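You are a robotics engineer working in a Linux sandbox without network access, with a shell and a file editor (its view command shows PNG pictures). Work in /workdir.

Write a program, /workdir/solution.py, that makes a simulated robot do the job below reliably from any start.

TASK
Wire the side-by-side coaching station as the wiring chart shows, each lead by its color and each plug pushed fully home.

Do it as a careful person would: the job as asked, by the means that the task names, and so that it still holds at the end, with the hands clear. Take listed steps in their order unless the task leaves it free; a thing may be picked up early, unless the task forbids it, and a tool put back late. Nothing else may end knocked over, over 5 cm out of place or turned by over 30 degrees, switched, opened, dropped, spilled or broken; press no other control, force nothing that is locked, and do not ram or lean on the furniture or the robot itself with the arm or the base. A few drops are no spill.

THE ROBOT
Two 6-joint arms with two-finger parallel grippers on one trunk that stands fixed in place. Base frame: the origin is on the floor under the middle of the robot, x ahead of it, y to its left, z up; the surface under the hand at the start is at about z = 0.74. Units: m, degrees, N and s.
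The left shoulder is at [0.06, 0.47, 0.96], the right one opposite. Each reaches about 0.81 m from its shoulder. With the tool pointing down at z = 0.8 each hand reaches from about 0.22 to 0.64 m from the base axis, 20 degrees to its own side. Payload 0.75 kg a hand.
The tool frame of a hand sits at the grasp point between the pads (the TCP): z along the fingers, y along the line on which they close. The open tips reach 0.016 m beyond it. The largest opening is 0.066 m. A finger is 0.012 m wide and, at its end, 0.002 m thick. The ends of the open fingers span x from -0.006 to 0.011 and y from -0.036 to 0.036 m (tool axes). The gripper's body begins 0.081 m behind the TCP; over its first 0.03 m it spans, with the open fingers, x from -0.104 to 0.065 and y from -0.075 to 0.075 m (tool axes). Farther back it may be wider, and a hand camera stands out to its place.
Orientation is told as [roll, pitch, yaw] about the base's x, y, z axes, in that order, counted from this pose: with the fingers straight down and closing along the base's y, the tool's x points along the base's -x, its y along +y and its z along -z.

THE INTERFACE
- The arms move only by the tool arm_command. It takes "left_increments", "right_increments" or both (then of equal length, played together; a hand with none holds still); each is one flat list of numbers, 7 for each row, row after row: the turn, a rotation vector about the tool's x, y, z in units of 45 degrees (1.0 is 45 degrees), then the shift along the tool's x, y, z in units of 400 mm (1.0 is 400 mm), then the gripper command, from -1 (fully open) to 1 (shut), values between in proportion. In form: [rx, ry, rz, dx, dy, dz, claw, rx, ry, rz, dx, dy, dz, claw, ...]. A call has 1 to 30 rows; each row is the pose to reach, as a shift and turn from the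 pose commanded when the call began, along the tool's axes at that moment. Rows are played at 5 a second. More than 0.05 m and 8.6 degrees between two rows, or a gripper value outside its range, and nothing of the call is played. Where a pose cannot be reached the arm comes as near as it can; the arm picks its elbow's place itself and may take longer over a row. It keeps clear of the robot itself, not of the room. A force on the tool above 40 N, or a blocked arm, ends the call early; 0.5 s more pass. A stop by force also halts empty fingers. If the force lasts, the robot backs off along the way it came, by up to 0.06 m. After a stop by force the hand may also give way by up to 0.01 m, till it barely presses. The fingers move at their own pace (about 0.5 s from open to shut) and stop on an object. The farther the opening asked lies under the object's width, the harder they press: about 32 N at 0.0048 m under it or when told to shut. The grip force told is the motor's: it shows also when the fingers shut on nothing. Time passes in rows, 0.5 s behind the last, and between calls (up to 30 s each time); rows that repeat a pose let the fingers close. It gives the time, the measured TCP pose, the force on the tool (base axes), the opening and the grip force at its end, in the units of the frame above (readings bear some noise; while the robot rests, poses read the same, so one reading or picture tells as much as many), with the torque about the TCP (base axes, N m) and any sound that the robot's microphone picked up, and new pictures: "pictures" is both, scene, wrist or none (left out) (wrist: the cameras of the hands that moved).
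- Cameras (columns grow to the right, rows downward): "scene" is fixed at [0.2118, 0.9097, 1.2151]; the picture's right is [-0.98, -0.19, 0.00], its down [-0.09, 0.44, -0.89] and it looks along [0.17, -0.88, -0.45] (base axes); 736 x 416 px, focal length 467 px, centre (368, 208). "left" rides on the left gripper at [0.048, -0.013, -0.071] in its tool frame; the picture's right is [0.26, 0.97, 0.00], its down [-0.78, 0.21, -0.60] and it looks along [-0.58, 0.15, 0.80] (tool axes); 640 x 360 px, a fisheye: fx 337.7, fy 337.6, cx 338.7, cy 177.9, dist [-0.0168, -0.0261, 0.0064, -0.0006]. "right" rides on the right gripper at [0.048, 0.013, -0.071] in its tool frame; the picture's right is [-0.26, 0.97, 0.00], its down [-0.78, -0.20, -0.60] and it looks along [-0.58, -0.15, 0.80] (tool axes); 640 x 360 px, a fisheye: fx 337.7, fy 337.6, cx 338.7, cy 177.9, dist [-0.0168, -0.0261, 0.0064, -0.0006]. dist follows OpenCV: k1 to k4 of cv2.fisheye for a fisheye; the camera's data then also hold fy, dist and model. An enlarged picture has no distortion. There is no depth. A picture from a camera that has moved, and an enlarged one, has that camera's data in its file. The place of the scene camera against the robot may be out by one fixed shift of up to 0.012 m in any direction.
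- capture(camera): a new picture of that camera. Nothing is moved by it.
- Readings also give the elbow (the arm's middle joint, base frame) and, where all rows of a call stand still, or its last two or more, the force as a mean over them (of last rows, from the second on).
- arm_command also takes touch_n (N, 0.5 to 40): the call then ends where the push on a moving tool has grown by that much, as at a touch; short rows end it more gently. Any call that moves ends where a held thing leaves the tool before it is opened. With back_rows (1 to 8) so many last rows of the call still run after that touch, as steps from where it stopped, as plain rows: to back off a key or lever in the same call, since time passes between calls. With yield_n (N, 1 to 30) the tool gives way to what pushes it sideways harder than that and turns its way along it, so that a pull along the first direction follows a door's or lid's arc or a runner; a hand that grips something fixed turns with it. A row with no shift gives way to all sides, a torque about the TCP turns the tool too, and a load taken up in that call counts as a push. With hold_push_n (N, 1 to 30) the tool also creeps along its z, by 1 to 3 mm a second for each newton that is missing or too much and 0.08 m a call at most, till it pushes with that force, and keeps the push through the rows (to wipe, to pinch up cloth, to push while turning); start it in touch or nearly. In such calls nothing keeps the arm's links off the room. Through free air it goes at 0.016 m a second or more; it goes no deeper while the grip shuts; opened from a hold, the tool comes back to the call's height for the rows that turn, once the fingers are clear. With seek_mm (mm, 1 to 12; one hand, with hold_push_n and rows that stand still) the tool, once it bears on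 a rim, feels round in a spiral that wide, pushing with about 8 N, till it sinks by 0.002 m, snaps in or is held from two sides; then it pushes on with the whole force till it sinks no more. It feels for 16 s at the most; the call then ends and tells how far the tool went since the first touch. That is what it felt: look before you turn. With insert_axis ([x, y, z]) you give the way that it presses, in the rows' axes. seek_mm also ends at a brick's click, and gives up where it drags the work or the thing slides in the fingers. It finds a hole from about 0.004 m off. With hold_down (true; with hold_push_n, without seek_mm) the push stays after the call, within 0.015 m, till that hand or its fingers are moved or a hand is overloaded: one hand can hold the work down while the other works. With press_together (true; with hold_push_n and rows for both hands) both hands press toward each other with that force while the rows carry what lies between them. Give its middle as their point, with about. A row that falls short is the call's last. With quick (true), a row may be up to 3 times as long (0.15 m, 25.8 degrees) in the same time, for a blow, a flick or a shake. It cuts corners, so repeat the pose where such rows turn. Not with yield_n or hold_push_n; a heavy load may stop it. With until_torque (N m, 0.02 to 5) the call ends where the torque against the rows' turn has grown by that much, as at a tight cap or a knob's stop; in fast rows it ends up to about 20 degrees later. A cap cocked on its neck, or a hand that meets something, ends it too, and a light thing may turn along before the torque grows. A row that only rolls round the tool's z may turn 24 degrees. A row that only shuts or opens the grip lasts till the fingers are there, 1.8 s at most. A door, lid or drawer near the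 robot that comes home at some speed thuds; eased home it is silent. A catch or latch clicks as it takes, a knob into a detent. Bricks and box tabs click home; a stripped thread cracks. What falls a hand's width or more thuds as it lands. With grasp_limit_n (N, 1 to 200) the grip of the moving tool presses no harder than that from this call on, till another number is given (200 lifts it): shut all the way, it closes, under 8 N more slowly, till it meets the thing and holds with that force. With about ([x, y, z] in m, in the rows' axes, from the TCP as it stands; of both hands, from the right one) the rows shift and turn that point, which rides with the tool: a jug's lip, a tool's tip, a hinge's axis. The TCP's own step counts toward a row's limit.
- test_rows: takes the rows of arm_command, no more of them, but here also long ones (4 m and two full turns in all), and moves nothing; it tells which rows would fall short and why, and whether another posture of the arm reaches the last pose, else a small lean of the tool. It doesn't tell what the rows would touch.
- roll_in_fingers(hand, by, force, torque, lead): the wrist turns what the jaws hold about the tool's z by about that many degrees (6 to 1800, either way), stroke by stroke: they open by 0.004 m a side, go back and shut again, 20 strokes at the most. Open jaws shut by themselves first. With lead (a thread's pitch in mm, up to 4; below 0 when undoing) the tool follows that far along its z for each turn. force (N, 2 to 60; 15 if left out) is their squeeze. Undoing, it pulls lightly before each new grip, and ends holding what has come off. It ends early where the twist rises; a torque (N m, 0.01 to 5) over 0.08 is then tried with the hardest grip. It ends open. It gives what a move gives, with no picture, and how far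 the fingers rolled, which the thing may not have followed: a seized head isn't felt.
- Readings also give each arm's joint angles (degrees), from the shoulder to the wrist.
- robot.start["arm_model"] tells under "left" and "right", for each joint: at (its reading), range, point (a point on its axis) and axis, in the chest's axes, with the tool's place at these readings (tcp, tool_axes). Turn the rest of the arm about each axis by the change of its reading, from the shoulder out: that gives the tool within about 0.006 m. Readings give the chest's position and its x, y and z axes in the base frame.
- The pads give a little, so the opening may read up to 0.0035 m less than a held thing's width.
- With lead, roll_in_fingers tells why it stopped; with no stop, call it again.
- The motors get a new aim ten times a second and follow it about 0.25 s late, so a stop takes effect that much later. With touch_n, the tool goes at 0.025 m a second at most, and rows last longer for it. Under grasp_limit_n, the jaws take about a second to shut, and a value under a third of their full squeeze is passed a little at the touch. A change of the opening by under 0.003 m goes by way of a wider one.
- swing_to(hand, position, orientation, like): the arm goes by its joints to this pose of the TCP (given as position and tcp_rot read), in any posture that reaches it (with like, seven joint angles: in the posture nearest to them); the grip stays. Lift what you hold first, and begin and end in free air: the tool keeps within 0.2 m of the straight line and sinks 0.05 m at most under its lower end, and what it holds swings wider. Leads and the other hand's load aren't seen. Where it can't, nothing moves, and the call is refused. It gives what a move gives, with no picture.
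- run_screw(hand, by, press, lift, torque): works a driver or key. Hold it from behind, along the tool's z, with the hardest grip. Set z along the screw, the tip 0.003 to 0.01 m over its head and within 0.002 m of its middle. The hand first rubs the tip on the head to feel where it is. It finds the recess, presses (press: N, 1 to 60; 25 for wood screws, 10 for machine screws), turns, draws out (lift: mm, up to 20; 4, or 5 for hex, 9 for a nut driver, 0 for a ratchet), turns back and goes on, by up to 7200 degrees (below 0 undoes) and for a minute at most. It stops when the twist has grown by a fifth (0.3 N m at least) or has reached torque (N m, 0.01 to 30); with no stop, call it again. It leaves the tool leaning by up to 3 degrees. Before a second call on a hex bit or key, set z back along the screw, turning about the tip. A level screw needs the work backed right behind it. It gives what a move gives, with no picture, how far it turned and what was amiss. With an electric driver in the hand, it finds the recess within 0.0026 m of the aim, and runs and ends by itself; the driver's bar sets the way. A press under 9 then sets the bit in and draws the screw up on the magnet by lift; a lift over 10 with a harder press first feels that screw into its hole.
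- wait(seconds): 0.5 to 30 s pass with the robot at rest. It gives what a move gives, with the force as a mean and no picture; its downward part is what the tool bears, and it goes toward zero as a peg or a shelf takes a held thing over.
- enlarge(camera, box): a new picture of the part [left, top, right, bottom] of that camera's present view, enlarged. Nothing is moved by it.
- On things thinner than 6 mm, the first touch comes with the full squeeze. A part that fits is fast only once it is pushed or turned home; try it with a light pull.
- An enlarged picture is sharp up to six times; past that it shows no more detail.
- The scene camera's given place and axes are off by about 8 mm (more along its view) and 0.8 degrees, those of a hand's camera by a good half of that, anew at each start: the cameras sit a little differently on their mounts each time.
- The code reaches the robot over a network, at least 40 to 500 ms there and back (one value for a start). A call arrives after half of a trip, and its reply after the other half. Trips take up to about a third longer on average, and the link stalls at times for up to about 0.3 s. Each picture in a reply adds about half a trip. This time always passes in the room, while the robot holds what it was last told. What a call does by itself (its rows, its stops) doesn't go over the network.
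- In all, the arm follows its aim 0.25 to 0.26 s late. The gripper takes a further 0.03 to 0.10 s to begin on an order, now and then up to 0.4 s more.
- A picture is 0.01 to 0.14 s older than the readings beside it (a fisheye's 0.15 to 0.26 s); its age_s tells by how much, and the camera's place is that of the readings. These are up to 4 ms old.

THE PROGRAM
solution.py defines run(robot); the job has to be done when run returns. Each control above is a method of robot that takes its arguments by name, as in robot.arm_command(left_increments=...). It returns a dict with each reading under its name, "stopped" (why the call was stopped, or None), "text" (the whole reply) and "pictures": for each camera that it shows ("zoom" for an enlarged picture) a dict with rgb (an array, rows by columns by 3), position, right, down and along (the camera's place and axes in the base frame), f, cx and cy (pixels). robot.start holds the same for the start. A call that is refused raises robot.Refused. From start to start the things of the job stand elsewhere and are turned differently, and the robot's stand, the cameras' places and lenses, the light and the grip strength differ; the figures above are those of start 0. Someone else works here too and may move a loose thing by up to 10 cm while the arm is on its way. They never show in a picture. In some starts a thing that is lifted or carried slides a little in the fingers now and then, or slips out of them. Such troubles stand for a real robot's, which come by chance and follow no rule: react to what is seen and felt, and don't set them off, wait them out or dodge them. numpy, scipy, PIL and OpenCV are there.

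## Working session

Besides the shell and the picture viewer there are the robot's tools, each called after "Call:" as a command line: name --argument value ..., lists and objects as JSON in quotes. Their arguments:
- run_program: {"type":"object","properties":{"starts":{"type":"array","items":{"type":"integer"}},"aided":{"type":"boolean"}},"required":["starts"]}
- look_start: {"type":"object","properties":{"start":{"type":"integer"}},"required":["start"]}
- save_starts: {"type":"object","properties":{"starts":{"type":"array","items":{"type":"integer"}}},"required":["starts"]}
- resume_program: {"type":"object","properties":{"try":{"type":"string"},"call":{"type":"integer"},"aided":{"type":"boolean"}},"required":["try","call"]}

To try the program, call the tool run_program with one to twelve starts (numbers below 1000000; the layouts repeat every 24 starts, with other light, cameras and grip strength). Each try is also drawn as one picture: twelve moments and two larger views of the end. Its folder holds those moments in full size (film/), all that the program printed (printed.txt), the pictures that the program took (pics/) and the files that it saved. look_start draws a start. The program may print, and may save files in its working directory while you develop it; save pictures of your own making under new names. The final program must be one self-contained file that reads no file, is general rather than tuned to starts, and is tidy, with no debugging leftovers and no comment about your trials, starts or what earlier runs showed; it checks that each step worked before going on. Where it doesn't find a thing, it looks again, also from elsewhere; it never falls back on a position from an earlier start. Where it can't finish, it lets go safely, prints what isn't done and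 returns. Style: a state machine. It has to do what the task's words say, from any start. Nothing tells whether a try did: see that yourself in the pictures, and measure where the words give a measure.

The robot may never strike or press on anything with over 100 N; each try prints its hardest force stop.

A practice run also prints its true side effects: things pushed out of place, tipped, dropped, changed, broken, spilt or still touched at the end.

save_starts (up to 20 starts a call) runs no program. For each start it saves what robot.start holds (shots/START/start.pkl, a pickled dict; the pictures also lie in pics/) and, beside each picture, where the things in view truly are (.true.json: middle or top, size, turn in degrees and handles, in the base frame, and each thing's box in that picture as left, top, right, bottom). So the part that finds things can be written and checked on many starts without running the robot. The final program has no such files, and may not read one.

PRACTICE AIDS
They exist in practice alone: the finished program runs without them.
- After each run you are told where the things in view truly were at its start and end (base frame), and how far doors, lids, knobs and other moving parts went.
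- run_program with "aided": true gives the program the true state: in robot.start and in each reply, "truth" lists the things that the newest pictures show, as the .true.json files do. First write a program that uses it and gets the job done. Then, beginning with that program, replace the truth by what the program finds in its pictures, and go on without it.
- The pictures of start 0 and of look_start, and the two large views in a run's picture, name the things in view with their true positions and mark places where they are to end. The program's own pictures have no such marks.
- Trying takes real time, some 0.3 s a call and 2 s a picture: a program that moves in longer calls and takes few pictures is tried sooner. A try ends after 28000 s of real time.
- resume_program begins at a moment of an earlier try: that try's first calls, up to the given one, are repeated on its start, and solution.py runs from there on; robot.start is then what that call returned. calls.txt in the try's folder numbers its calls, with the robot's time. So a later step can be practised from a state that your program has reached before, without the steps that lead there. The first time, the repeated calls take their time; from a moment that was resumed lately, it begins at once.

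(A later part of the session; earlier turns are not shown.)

Call:
run_program --starts '[25,26,28,29,30,31,33,35,37,38,41,44]' --aided true

```text
start 25: the program ran to its end; ended at 1107 s after 509 calls; force stops 0; side effects: none; picture: runs/014_start25/film.png
truly, at the start (base frame, m): green lead middle [0.385, 0.365, 0.743]; green plug middle [0.425, 0.493, 0.746], turned -27.0 degrees; green plug middle [0.467, 0.471, 0.746], turned -27.0 degrees; black lead middle [0.297, -0.13, 0.741]; black plug middle [0.34, -0.003, 0.746], turned -29.0 degrees; black plug middle [0.382, -0.026, 0.746], turned -29.0 degrees; white lead middle [0.325, -0.328, 0.742]; white plug middle [0.355, -0.199, 0.745], turned -24.0 degrees; white plug middle [0.399, -0.218, 0.745], turned -24.0 degrees; yellow lead middle [0.502, 0.234, 0.743]; yellow plug middle [0.478, 0.367, 0.746], turned 0.0 degrees; yellow plug middle [0.526, 0.368, 0.746], turned 0.0 degrees; red lead middle [0.416, -0.039, 0.743]; red plug middle [0.446, 0.093, 0.746], turned -23.0 degrees; red plug middle [0.49, 0.074, 0.746], turned -23.0 degrees; blue lead middle [0.513, -0.352, 0.743]
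truly, at the end (base frame, m): green lead middle [0.443, 0.264, 0.753]; green plug middle [0.569, 0.355, 0.768], turned -90.0 degrees; green plug middle [0.569, 0.175, 0.768], turned -90.0 degrees; black lead middle [0.406, 0.034, 0.75]; black plug middle [0.568, 0.055, 0.768], turned -90.0 degrees; black plug middle [0.441, -0.043, 0.748], turned 167.0 degrees; white lead middle [0.438, -0.288, 0.753]; white plug middle [0.566, -0.241, 0.768], turned -90.0 degrees; white plug middle [0.566, -0.315, 0.768], turned -90.0 degrees; yellow lead middle [0.491, 0.138, 0.75]; yellow plug middle [0.569, 0.26, 0.768], turned -89.0 degrees; yellow plug middle [0.569, 0.135, 0.768], turned -90.0 degrees; red lead middle [0.461, -0.055, 0.753]; red plug middle [0.569, 0.094, 0.768], turned -89.0 degrees; red plug middle [0.569, -0.199, 0.768], turned -90.0 degrees; blue lead middle [0.452, -0.23, 0.753]
Not done, or not seen done: green lead into trainee amplifier LINE, yellow lead into coach amplifier LINE, green lead into splitter TRAINEE, yellow lead into splitter COACH, red lead into splitter RECORD, black lead into splitter PHONE, black lead into console AUDIO, blue lead into console NET, red lead into recorder INPUT, white lead into recorder USB, white lead into hub USB, blue lead into hub VOICE

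start 26: the program ran to its end; ended at 1121 s after 502 calls; force stops 1, the hardest at 40 N; side effects: none; picture: runs/014_start26/film.png
truly, at the start (base frame, m): green lead middle [0.261, 0.278, 0.742]; green plug middle [0.29, 0.41, 0.746], turned -23.0 degrees; green plug middle [0.334, 0.391, 0.746], turned -23.0 degrees; black lead middle [0.358, -0.03, 0.743]; black plug middle [0.311, 0.096, 0.746], turned 10.0 degrees; black plug middle [0.358, 0.104, 0.746], turned 10.0 degrees; white lead middle [0.262, -0.327, 0.742]; white plug middle [0.274, -0.195, 0.745], turned -15.0 degrees; white plug middle [0.32, -0.207, 0.745], turned -15.0 degrees; yellow lead middle [0.269, 0.132, 0.743]; yellow plug middle [0.273, 0.266, 0.746], turned -11.0 degrees; yellow plug middle [0.322, 0.257, 0.746], turned -13.0 degrees; red lead middle [0.489, -0.123, 0.743]; red plug middle [0.44, -0.006, 0.746], turned 24.0 degrees; red plug middle [0.483, 0.014, 0.746], turned 24.0 degrees; blue lead middle [0.402, -0.232, 0.743]
truly, at the end (base frame, m): green lead middle [0.263, 0.279, 0.742]; green plug middle [0.296, 0.41, 0.746], turned -25.0 degrees; green plug middle [0.345, 0.389, 0.746], turned -29.0 degrees; black lead middle [0.374, -0.046, 0.748]; black plug middle [0.455, 0.049, 0.749], turned -79.0 degrees; black plug middle [0.518, -0.035, 0.768], turned -90.0 degrees; white lead middle [0.274, -0.201, 0.692]; white plug middle [0.23, -0.194, 0.503], turned 38.0 degrees; white plug middle [0.435, -0.229, 0.746], turned -73.0 degrees; yellow lead middle [0.269, 0.132, 0.743]; yellow plug middle [0.274, 0.266, 0.746], turned -11.0 degrees; yellow plug middle [0.322, 0.257, 0.746], turned -13.0 degrees; red lead middle [0.37, -0.229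, 0.748]; red plug middle [0.359, -0.083, 0.747], turned -1.0 degrees; red plug middle [0.519, -0.199, 0.768], turned -89.0 degrees; blue lead middle [0.405, -0.221, 0.752]
Not done, or not seen done: green lead into trainee amplifier LINE, yellow lead into coach amplifier LINE, green lead into splitter TRAINEE, yellow lead into splitter COACH, red lead into splitter RECORD, black lead into splitter PHONE, black lead into console AUDIO, blue lead into console NET, red lead into recorder INPUT, white lead into recorder USB, white lead into hub USB, blue lead into hub VOICE

start 28: the program ran to its end; ended at 1048 s after 506 calls; force stops 1, the hardest at 40 N; side effects: none; picture: runs/014_start28/film.png
truly, at the start (base frame, m): green lead middle [0.523, 0.217, 0.743]; green plug middle [0.479, 0.345, 0.746], turned 9.0 degrees; green plug middle [0.526, 0.352, 0.746], turned 9.0 degrees; black lead middle [0.423, -0.032, 0.744]; black plug middle [0.376, 0.102, 0.746], turned 14.0 degrees; black plug middle [0.426, 0.094, 0.746], turned 15.0 degrees; white lead middle [0.34, -0.275, 0.742]; white plug middle [0.341, -0.142, 0.745], turned -6.0 degrees; white plug middle [0.367, -0.15, 0.745], turned -3.0 degrees; yellow lead middle [0.549, 0.408, 0.766]; yellow plug middle [0.475, 0.509, 0.746], turned 34.0 degrees; yellow plug middle [0.515, 0.536, 0.746], turned 34.0 degrees; red lead middle [0.491, -0.069, 0.743]; red plug middle [0.502, 0.055, 0.746], turned -20.0 degrees; red plug middle [0.546, 0.064, 0.746], turned -14.0 degrees; blue lead middle [0.455, -0.222, 0.743]
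truly, at the end (base frame, m): green lead middle [0.443, 0.364, 0.752]; green plug middle [0.569, 0.455, 0.768], turned -90.0 degrees; green plug middle [0.569, 0.275, 0.768], turned -90.0 degrees; black lead middle [0.438, 0.105, 0.754]; black plug middle [0.569, 0.154, 0.768], turned -90.0 degrees; black plug middle [0.568, 0.065, 0.768], turned -90.0 degrees; white lead middle [0.432, -0.27, 0.749]; white plug middle [0.472, -0.167, 0.754], turned -53.0 degrees; white plug middle [0.566, -0.215, 0.768], turned -90.0 degrees; yellow lead middle [0.548, 0.339, 0.761]; yellow plug middle [0.569, 0.36, 0.768], turned 90.0 degrees; yellow plug middle [0.569, 0.235, 0.768], turned -90.0 degrees; red lead middle [0.463, 0.052, 0.754]; red plug middle [0.569, 0.195, 0.768], turned -89.0 degrees; red plug middle [0.569, -0.099, 0.768], turned -90.0 degrees; blue lead middle [0.452, -0.132, 0.75]
Not done, or not seen done: white lead into recorder USB

start 29: the program ran to its end; ended at 1108 s after 523 calls; force stops 0; side effects: none; picture: runs/014_start29/film.png
truly, at the start (base frame, m): green lead middle [0.286, 0.235, 0.744]; green plug middle [0.245, 0.365, 0.746], turned 7.0 degrees; green plug middle [0.293, 0.368, 0.746], turned 8.0 degrees; black lead middle [0.288, 0.023, 0.743]; black plug middle [0.248, 0.151, 0.746], turned 8.0 degrees; black plug middle [0.295, 0.159, 0.747], turned 7.0 degrees; white lead middle [0.293, -0.276, 0.742]; white plug middle [0.234, -0.157, 0.745], turned 16.0 degrees; white plug middle [0.281, -0.144, 0.745], turned 16.0 degrees; yellow lead middle [0.321, 0.325, 0.743]; yellow plug middle [0.327, 0.46, 0.746], turned -12.0 degrees; yellow plug middle [0.373, 0.45, 0.746], turned -13.0 degrees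; red lead middle [0.381, -0.055, 0.743]; red plug middle [0.363, 0.062, 0.746], turned 23.0 degrees; red plug middle [0.407, 0.08, 0.746], turned 23.0 degrees; blue lead middle [0.383, -0.262, 0.743]
truly, at the end (base frame, m): green lead middle [0.344, 0.355, 0.752]; green plug middle [0.469, 0.455, 0.768], turned -90.0 degrees; green plug middle [0.469, 0.275, 0.768], turned -90.0 degrees; black lead middle [0.254, 0.162, 0.757]; black plug middle [0.354, 0.157, 0.75], turned 179.0 degrees; black plug middle [0.314, 0.315, 0.748], turned 162.0 degrees; white lead middle [0.389, -0.245, 0.758]; white plug middle [0.463, -0.141, 0.768], turned -93.0 degrees; white plug middle [0.42, -0.338, 0.748], turned -19.0 degrees; yellow lead middle [0.34, 0.302, 0.751]; yellow plug middle [0.469, 0.36, 0.768], turned -90.0 degrees; yellow plug middle [0.469, 0.235, 0.768], turned -90.0 degrees; red lead middle [0.37, 0.055, 0.752]; red plug middle [0.469, 0.195, 0.768], turned -90.0 degrees; red plug middle [0.469, -0.099, 0.768], turned -90.0 degrees; blue lead middle [0.356, -0.131, 0.75]
Not done, or not seen done: green lead into trainee amplifier LINE, yellow lead into coach amplifier LINE, green lead into splitter TRAINEE, yellow lead into splitter COACH, red lead into splitter RECORD, black lead into splitter PHONE, black lead into console AUDIO, blue lead into console NET, red lead into recorder INPUT, white lead into recorder USB, white lead into hub USB, blue lead into hub VOICE

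start 30: the program ran to its end; ended at 979 s after 484 calls; force stops 1, the hardest at 40 N; side effects: none; picture: runs/014_start30/film.png
truly, at the start (base frame, m): green lead middle [0.442, 0.394, 0.743]; green plug middle [0.43, 0.501, 0.746], turned 32.0 degrees; green plug middle [0.471, 0.526, 0.746], turned 32.0 degrees; black lead middle [0.374, -0.109, 0.743]; black plug middle [0.37, -0.011, 0.746], turned 24.0 degrees; black plug middle [0.414, 0.009, 0.746], turned 24.0 degrees; white lead middle [0.352, -0.339, 0.742]; white plug middle [0.342, -0.207, 0.745], turned -6.0 degrees; white plug middle [0.389, -0.212, 0.745], turned -6.0 degrees; yellow lead middle [0.53, 0.249, 0.743]; yellow plug middle [0.458, 0.36, 0.746], turned 28.0 degrees; yellow plug middle [0.5, 0.383, 0.746], turned 28.0 degrees; red lead middle [0.524, -0.051, 0.743]; red plug middle [0.502, 0.082, 0.746], turned -1.0 degrees; red plug middle [0.55, 0.081, 0.746], turned -1.0 degrees; blue lead middle [0.511, -0.276, 0.743]
truly, at the end (base frame, m): green lead middle [0.449, 0.338, 0.754]; green plug middle [0.569, 0.405, 0.768], turned -90.0 degrees; green plug middle [0.569, 0.225, 0.768], turned -90.0 degrees; black lead middle [0.496, 0.122, 0.758]; black plug middle [0.569, 0.104, 0.768], turned -90.0 degrees; black plug middle [0.568, 0.015, 0.767], turned -90.0 degrees; white lead middle [0.437, -0.236, 0.754]; white plug middle [0.566, -0.191, 0.768], turned -90.0 degrees; white plug middle [0.566, -0.265, 0.768], turned -90.0 degrees; yellow lead middle [0.44, 0.253, 0.751]; yellow plug middle [0.569, 0.31, 0.768], turned -90.0 degrees; yellow plug middle [0.569, 0.185, 0.768], turned -90.0 degrees; red lead middle [0.488, -0.002, 0.755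]; red plug middle [0.569, -0.149, 0.768], turned -91.0 degrees; red plug middle [0.569, 0.145, 0.768], turned -90.0 degrees; blue lead middle [0.453, -0.182, 0.753]
All plugs are home.

start 31: the program ran to its end; ended at 933 s after 502 calls; force stops 0; side effects: none; picture: runs/014_start31/film.png
truly, at the start (base frame, m): green lead middle [0.347, 0.289, 0.743]; green plug middle [0.321, 0.418, 0.746], turned 3.0 degrees; green plug middle [0.366, 0.425, 0.746], turned -4.0 degrees; black lead middle [0.343, -0.049, 0.743]; black plug middle [0.307, 0.055, 0.746], turned 31.0 degrees; black plug middle [0.348, 0.08, 0.746], turned 31.0 degrees; white lead middle [0.286, -0.275, 0.742]; white plug middle [0.306, -0.143, 0.745], turned -19.0 degrees; white plug middle [0.352, -0.159, 0.745], turned -19.0 degrees; yellow lead middle [0.391, 0.283, 0.744]; yellow plug middle [0.42, 0.418, 0.746], turned -16.0 degrees; yellow plug middle [0.46, 0.395, 0.746], turned -22.0 degrees; red lead middle [0.495, 0.061, 0.743]; red plug middle [0.449, 0.184, 0.746], turned 19.0 degrees; red plug middle [0.495, 0.199, 0.746], turned 19.0 degrees; blue lead middle [0.424, -0.261, 0.743]
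truly, at the end (base frame, m): green lead middle [0.394, 0.362, 0.752]; green plug middle [0.519, 0.455, 0.768], turned -90.0 degrees; green plug middle [0.519, 0.275, 0.768], turned -90.0 degrees; black lead middle [0.417, 0.111, 0.754]; black plug middle [0.518, 0.155, 0.769], turned -90.0 degrees; black plug middle [0.519, 0.065, 0.768], turned -90.0 degrees; white lead middle [0.404, -0.179, 0.764]; white plug middle [0.516, -0.215, 0.768], turned 90.0 degrees; white plug middle [0.516, -0.141, 0.768], turned -90.0 degrees; yellow lead middle [0.39, 0.293, 0.752]; yellow plug middle [0.519, 0.36, 0.768], turned -90.0 degrees; yellow plug middle [0.519, 0.235, 0.768], turned -90.0 degrees; red lead middle [0.437, 0.047, 0.755]; red plug middle [0.519, -0.099, 0.768], turned -91.0 degrees; red plug middle [0.519, 0.195, 0.768], turned -89.0 degrees; blue lead middle [0.408, -0.138, 0.753]
All plugs are home.

start 33: the program ran to its end; ended at 654 s after 326 calls; force stops 0; side effects: none; picture: runs/014_start33/film.png
truly, at the start (base frame, m): green lead middle [0.361, 0.229, 0.745]; green plug middle [0.294, 0.334, 0.746], turned 14.0 degrees; green plug middle [0.338, 0.371, 0.746], turned 14.0 degrees; black lead middle [0.33, -0.128, 0.743]; black plug middle [0.31, 0.003, 0.746], turned 3.0 degrees; black plug middle [0.358, 0.005, 0.746], turned 3.0 degrees; white lead middle [0.364, -0.359, 0.742]; white plug middle [0.367, -0.227, 0.745], turned -12.0 degrees; white plug middle [0.414, -0.236, 0.745], turned -12.0 degrees; yellow lead middle [0.381, 0.269, 0.743]; yellow plug middle [0.389, 0.404, 0.746], turned -12.0 degrees; yellow plug middle [0.435, 0.391, 0.746], turned -9.0 degrees; red lead middle [0.415, 0.003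, 0.743]; red plug middle [0.44, 0.136, 0.746], turned -21.0 degrees; red plug middle [0.485, 0.119, 0.746], turned -21.0 degrees; blue lead middle [0.483, -0.26, 0.743]
truly, at the end (base frame, m): green lead middle [0.393, 0.313, 0.753]; green plug middle [0.519, 0.405, 0.768], turned -90.0 degrees; green plug middle [0.519, 0.225, 0.768], turned -90.0 degrees; black lead middle [0.389, 0.07, 0.753]; black plug middle [0.519, 0.105, 0.768], turned -90.0 degrees; black plug middle [0.518, 0.015, 0.769], turned -90.0 degrees; white lead middle [0.388, -0.232, 0.753]; white plug middle [0.516, -0.191, 0.768], turned -91.0 degrees; white plug middle [0.516, -0.265, 0.768], turned -90.0 degrees; yellow lead middle [0.389, 0.249, 0.752]; yellow plug middle [0.519, 0.31, 0.768], turned -90.0 degrees; yellow plug middle [0.519, 0.185, 0.768], turned -90.0 degrees; red lead middle [0.411, -0.002, 0.754]; red plug middle [0.519, 0.145, 0.768], turned -90.0 degrees; red plug middle [0.519, -0.149, 0.768], turned -91.0 degrees; blue lead middle [0.424, -0.18, 0.753]
All plugs are home.

start 35: the program ran to its end; ended at 597 s after 333 calls; force stops 1, the hardest at 40 N; side effects: none; picture: runs/014_start35/film.png
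truly, at the start (base frame, m): green lead middle [0.347, 0.085, 0.744]; green plug middle [0.317, 0.217, 0.746], turned 3.0 degrees; green plug middle [0.365, 0.218, 0.746], turned 4.0 degrees; black lead middle [0.288, -0.097, 0.743]; black plug middle [0.239, 0.028, 0.746], turned 11.0 degrees; black plug middle [0.286, 0.038, 0.746], turned 11.0 degrees; white lead middle [0.264, -0.378, 0.742]; white plug middle [0.239, -0.248, 0.745], turned 1.0 degrees; white plug middle [0.287, -0.248, 0.745], turned 1.0 degrees; yellow lead middle [0.366, 0.18, 0.743]; yellow plug middle [0.321, 0.306, 0.746], turned 9.0 degrees; yellow plug middle [0.368, 0.315, 0.746], turned 10.0 degrees; red lead middle [0.381, -0.201, 0.743]; red plug middle [0.372, -0.09, 0.746], turned 25.0 degrees; red plug middle [0.415, -0.07, 0.746], turned 25.0 degrees; blue lead middle [0.358, -0.426, 0.743]
truly, at the end (base frame, m): green lead middle [0.345, 0.208, 0.755]; green plug middle [0.469, 0.305, 0.768], turned -90.0 degrees; green plug middle [0.469, 0.125, 0.768], turned -90.0 degrees; black lead middle [0.345, -0.047, 0.753]; black plug middle [0.468, -0.085, 0.768], turned -90.0 degrees; black plug middle [0.468, 0.005, 0.768], turned -90.0 degrees; white lead middle [0.343, -0.32, 0.754]; white plug middle [0.466, -0.365, 0.768], turned -90.0 degrees; white plug middle [0.466, -0.291, 0.768], turned -90.0 degrees; yellow lead middle [0.344, 0.141, 0.751]; yellow plug middle [0.469, 0.21, 0.768], turned -90.0 degrees; yellow plug middle [0.469, 0.085, 0.768], turned -90.0 degrees; red lead middle [0.369, -0.098, 0.755]; red plug middle [0.469, 0.045, 0.768], turned -89.0 degrees; red plug middle [0.469, -0.249, 0.768], turned -90.0 degrees; blue lead middle [0.353, -0.28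, 0.751]
All plugs are home.

start 37: the program ran to its end; ended at 714 s after 421 calls; force stops 1, the hardest at 40 N; side effects: none; picture: runs/014_start37/film.png
truly, at the start (base frame, m): green lead middle [0.367, 0.258, 0.743]; green plug middle [0.362, 0.39, 0.746], turned -8.0 degrees; green plug middle [0.409, 0.383, 0.746], turned -8.0 degrees; black lead middle [0.427, -0.261, 0.743]; black plug middle [0.375, -0.135, 0.747], turned 9.0 degrees; black plug middle [0.424, -0.129, 0.746], turned 14.0 degrees; white lead middle [0.304, -0.449, 0.742]; white plug middle [0.264, -0.322, 0.745], turned 7.0 degrees; white plug middle [0.312, -0.317, 0.745], turned 7.0 degrees; yellow lead middle [0.29, 0.041, 0.743]; yellow plug middle [0.28, 0.175, 0.746], turned -6.0 degrees; yellow plug middle [0.328, 0.17, 0.746], turned -6.0 degrees; red lead middle [0.36, -0.179, 0.743]; red plug middle [0.356, -0.044, 0.746], turned -7.0 degrees; red plug middle [0.403, -0.052, 0.746], turned -5.0 degrees; blue lead middle [0.438, -0.461, 0.743]
truly, at the end (base frame, m): green lead middle [0.344, 0.161, 0.751]; green plug middle [0.469, 0.255, 0.768], turned -90.0 degrees; green plug middle [0.469, 0.075, 0.768], turned -90.0 degrees; black lead middle [0.341, -0.109, 0.751]; black plug middle [0.469, -0.045, 0.768], turned -90.0 degrees; black plug middle [0.468, -0.135, 0.768], turned -90.0 degrees; white lead middle [0.338, -0.385, 0.754]; white plug middle [0.466, -0.341, 0.769], turned -90.0 degrees; white plug middle [0.466, -0.415, 0.768], turned -90.0 degrees; yellow lead middle [0.339, 0.09, 0.752]; yellow plug middle [0.469, 0.16, 0.768], turned -90.0 degrees; yellow plug middle [0.469, 0.035, 0.768], turned -90.0 degrees;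 red lead middle [0.368, -0.15, 0.755]; red plug middle [0.469, -0.005, 0.768], turned -90.0 degrees; red plug middle [0.469, -0.299, 0.768], turned -91.0 degrees; blue lead middle [0.353, -0.328, 0.753]
All plugs are home.

start 38: the program ran to its end; ended at 749 s after 376 calls; force stops 1, the hardest at 40 N; side effects: none; picture: runs/014_start38/film.png
truly, at the start (base frame, m): green lead middle [0.31, 0.301, 0.743]; green plug middle [0.293, 0.435, 0.746], turned -3.0 degrees; green plug middle [0.341, 0.432, 0.746], turned -3.0 degrees; black lead middle [0.295, -0.124, 0.743]; black plug middle [0.277, 0.01, 0.746], turned -2.0 degrees; black plug middle [0.325, 0.008, 0.746], turned -2.0 degrees; white lead middle [0.303, -0.382, 0.742]; white plug middle [0.287, -0.25, 0.745], turned -4.0 degrees; white plug middle [0.335, -0.253, 0.745], turned -4.0 degrees; yellow lead middle [0.441, 0.165, 0.743]; yellow plug middle [0.417, 0.271, 0.746], turned 34.0 degrees; yellow plug middle [0.457, 0.298, 0.746], turned 34.0 degrees; red lead middle [0.433, -0.068, 0.743]; red plug middle [0.397, 0.045, 0.746], turned 28.0 degrees; red plug middle [0.439, 0.068, 0.746], turned 28.0 degrees; blue lead middle [0.445, -0.316, 0.743]
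truly, at the end (base frame, m): green lead middle [0.394, 0.26, 0.753]; green plug middle [0.519, 0.355, 0.768], turned -90.0 degrees; green plug middle [0.519, 0.175, 0.768], turned -90.0 degrees; black lead middle [0.388, 0.006, 0.753]; black plug middle [0.518, 0.055, 0.768], turned -90.0 degrees; black plug middle [0.518, -0.035, 0.769], turned -90.0 degrees; white lead middle [0.388, -0.268, 0.752]; white plug middle [0.517, -0.241, 0.768], turned -90.0 degrees; white plug middle [0.516, -0.315, 0.767], turned -90.0 degrees; yellow lead middle [0.398, 0.23, 0.751]; yellow plug middle [0.519, 0.26, 0.768], turned -90.0 degrees; yellow plug middle [0.519, 0.135, 0.768], turned -90.0 degrees; red lead middle [0.413, -0.047, 0.753]; red plug middle [0.519, 0.095, 0.768], turned -89.0 degrees; red plug middle [0.519, -0.199, 0.768], turned -90.0 degrees; blue lead middle [0.404, -0.234, 0.751]
All plugs are home.

start 41: the program ran to its end; ended at 830 s after 435 calls; force stops 1, the hardest at 40 N; side effects: none; picture: runs/014_start41/film.png
truly, at the start (base frame, m): green lead middle [0.438, 0.203, 0.743]; green plug middle [0.346, 0.302, 0.746], turned 33.0 degrees; green plug middle [0.386, 0.328, 0.746], turned 33.0 degrees; black lead middle [0.36, -0.059, 0.758]; black plug middle [0.371, 0.008, 0.746], turned 7.0 degrees; black plug middle [0.419, 0.013, 0.746], turned 7.0 degrees; white lead middle [0.324, -0.256, 0.742]; white plug middle [0.336, -0.124, 0.745], turned -16.0 degrees; white plug middle [0.382, -0.137, 0.745], turned -16.0 degrees; yellow lead middle [0.511, 0.383, 0.743]; yellow plug middle [0.602, 0.484, 0.746], turned -24.0 degrees; red lead middle [0.449, -0.061, 0.743]; red plug middle [0.484, 0.071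, 0.746], turned -30.0 degrees; red plug middle [0.526, 0.047, 0.746], turned -30.0 degrees; blue lead middle [0.459, -0.348, 0.743]; blue plug middle [0.484, -0.216, 0.746], turned -21.0 degrees
truly, at the end (base frame, m): green lead middle [0.508, 0.311, 0.753]; green plug middle [0.569, 0.405, 0.768], turned -90.0 degrees; green plug middle [0.569, 0.225, 0.768], turned -89.0 degrees; black lead middle [0.484, 0.091, 0.76]; black plug middle [0.568, 0.104, 0.768], turned -90.0 degrees; black plug middle [0.567, 0.016, 0.769], turned -95.0 degrees; white lead middle [0.459, -0.273, 0.754]; white plug middle [0.566, -0.191, 0.768], turned -89.0 degrees; white plug middle [0.566, -0.265, 0.768], turned -90.0 degrees; yellow lead middle [0.455, 0.247, 0.75]; yellow plug middle [0.569, 0.185, 0.768], turned -90.0 degrees; yellow plug middle [0.569, 0.31, 0.768], turned -90.0 degrees; red lead middle [0.465, -0.008, 0.754]; red plug middle [0.569, 0.145, 0.768], turned -89.0 degrees; red plug middle [0.569, -0.149, 0.768], turned -91.0 degrees; blue lead middle [0.453, -0.181, 0.752]
All plugs are home.

start 44: the program ran to its end; ended at 1108 s after 544 calls; force stops 1, the hardest at 40 N; side effects: none; picture: runs/014_start44/film.png
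truly, at the start (base frame, m): green lead middle [0.287, 0.212, 0.743]; green plug middle [0.283, 0.347, 0.746], turned -8.0 degrees; green plug middle [0.33, 0.34, 0.746], turned -8.0 degrees; black lead middle [0.266, -0.03, 0.742]; black plug middle [0.312, 0.097, 0.746], turned -30.0 degrees; black plug middle [0.353, 0.072, 0.746], turned -30.0 degrees; white lead middle [0.282, -0.327, 0.742]; white plug middle [0.303, -0.196, 0.745], turned -19.0 degrees; white plug middle [0.348, -0.212, 0.745], turned -19.0 degrees; yellow lead middle [0.458, 0.339, 0.743]; yellow plug middle [0.504, 0.466, 0.746], turned -30.0 degrees; yellow plug middle [0.546, 0.442, 0.746], turned -30.0 degrees; red lead middle [0.422, -0.157, 0.743]; red plug middle [0.453, -0.034, 0.746], turned -11.0 degrees; red plug middle [0.5, -0.043, 0.746], turned -11.0 degrees; blue lead middle [0.425, -0.37, 0.743]
truly, at the end (base frame, m): green lead middle [0.407, 0.287, 0.759]; green plug middle [0.519, 0.355, 0.768], turned -90.0 degrees; green plug middle [0.518, 0.175, 0.768], turned -91.0 degrees; black lead middle [0.396, 0.006, 0.761]; black plug middle [0.518, -0.035, 0.769], turned -90.0 degrees; black plug middle [0.519, 0.055, 0.768], turned -90.0 degrees; white lead middle [0.389, -0.3, 0.748]; white plug middle [0.516, -0.241, 0.768], turned -90.0 degrees; white plug middle [0.374, -0.284, 0.756], turned -10.0 degrees; yellow lead middle [0.389, 0.198, 0.752]; yellow plug middle [0.519, 0.26, 0.768], turned -90.0 degrees; yellow plug middle [0.519, 0.135, 0.768], turned -90.0 degrees; red lead middle [0.413, -0.047, 0.753]; red plug middle [0.519, -0.199, 0.768], turned -90.0 degrees; blue lead middle [0.403, -0.232, 0.752]; blue plug middle [0.518, -0.105, 0.768], turned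 -89.0 degrees
Not done, or not seen done: green lead into trainee amplifier LINE, yellow lead into coach amplifier LINE, green lead into splitter TRAINEE, yellow lead into splitter COACH, red lead into splitter RECORD, black lead into splitter PHONE, black lead into console AUDIO, blue lead into console NET, red lead into recorder INPUT, white lead into recorder USB, white lead into hub USB, blue lead into hub VOICE
```

```bash
cd /workdir; ls; ls dev; wc -l src/*.py
```

```text
dev
pics
runs
shots
solution.py
src
start0
v
W.pkl
an1.py
an2.py
an3.py
b.py
base0.py
build.sh
c.py
cal.pkl
cal2.pkl
cand.py
cand0.pkl
cand1.pkl
det.py
e1.py
e2.py
e3.py
e4.py
e5.py
ed.py
exp1.py
exp2.py
exp3.py
exp4.py
feat.pkl
feat.py
fing.py
fing2.py
fm.py
fx.txt
hv.py
ih.pkl
ih.py
ih2.py
ins.py
kin0.py
lg.sh
lib.py
lib_v2.py
mont.py
ortho.py
ortho2.py
ortho3.py
pdim.py
plugs.pkl
prof.py
scene.py
sfm.py
sfm0.pkl
sfm17.pkl
sfmb0.pkl
sfmb17.pkl
sfmc0.pkl
show.py
src_v2
stat.py
stations.pkl
stop.py
survey.py
t1.py
t10.py
t11.py
t2.py
t3.py
t4.py
t5.py
t6.py
t7.py
t8.py
t9.py
util.py
vw.sh
z.py
   91 src/00_head.py
   44 src/05_dev.py
  110 src/10_models.py
  245 src/20_view.py
   88 src/30_station.py
   43 src/35_chart.py
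  190 src/40_plugs.py
  118 src/50_kin.py
  225 src/60_arm.py
  235 src/70_plan.py
  456 src/80_job.py
 1845 total
```

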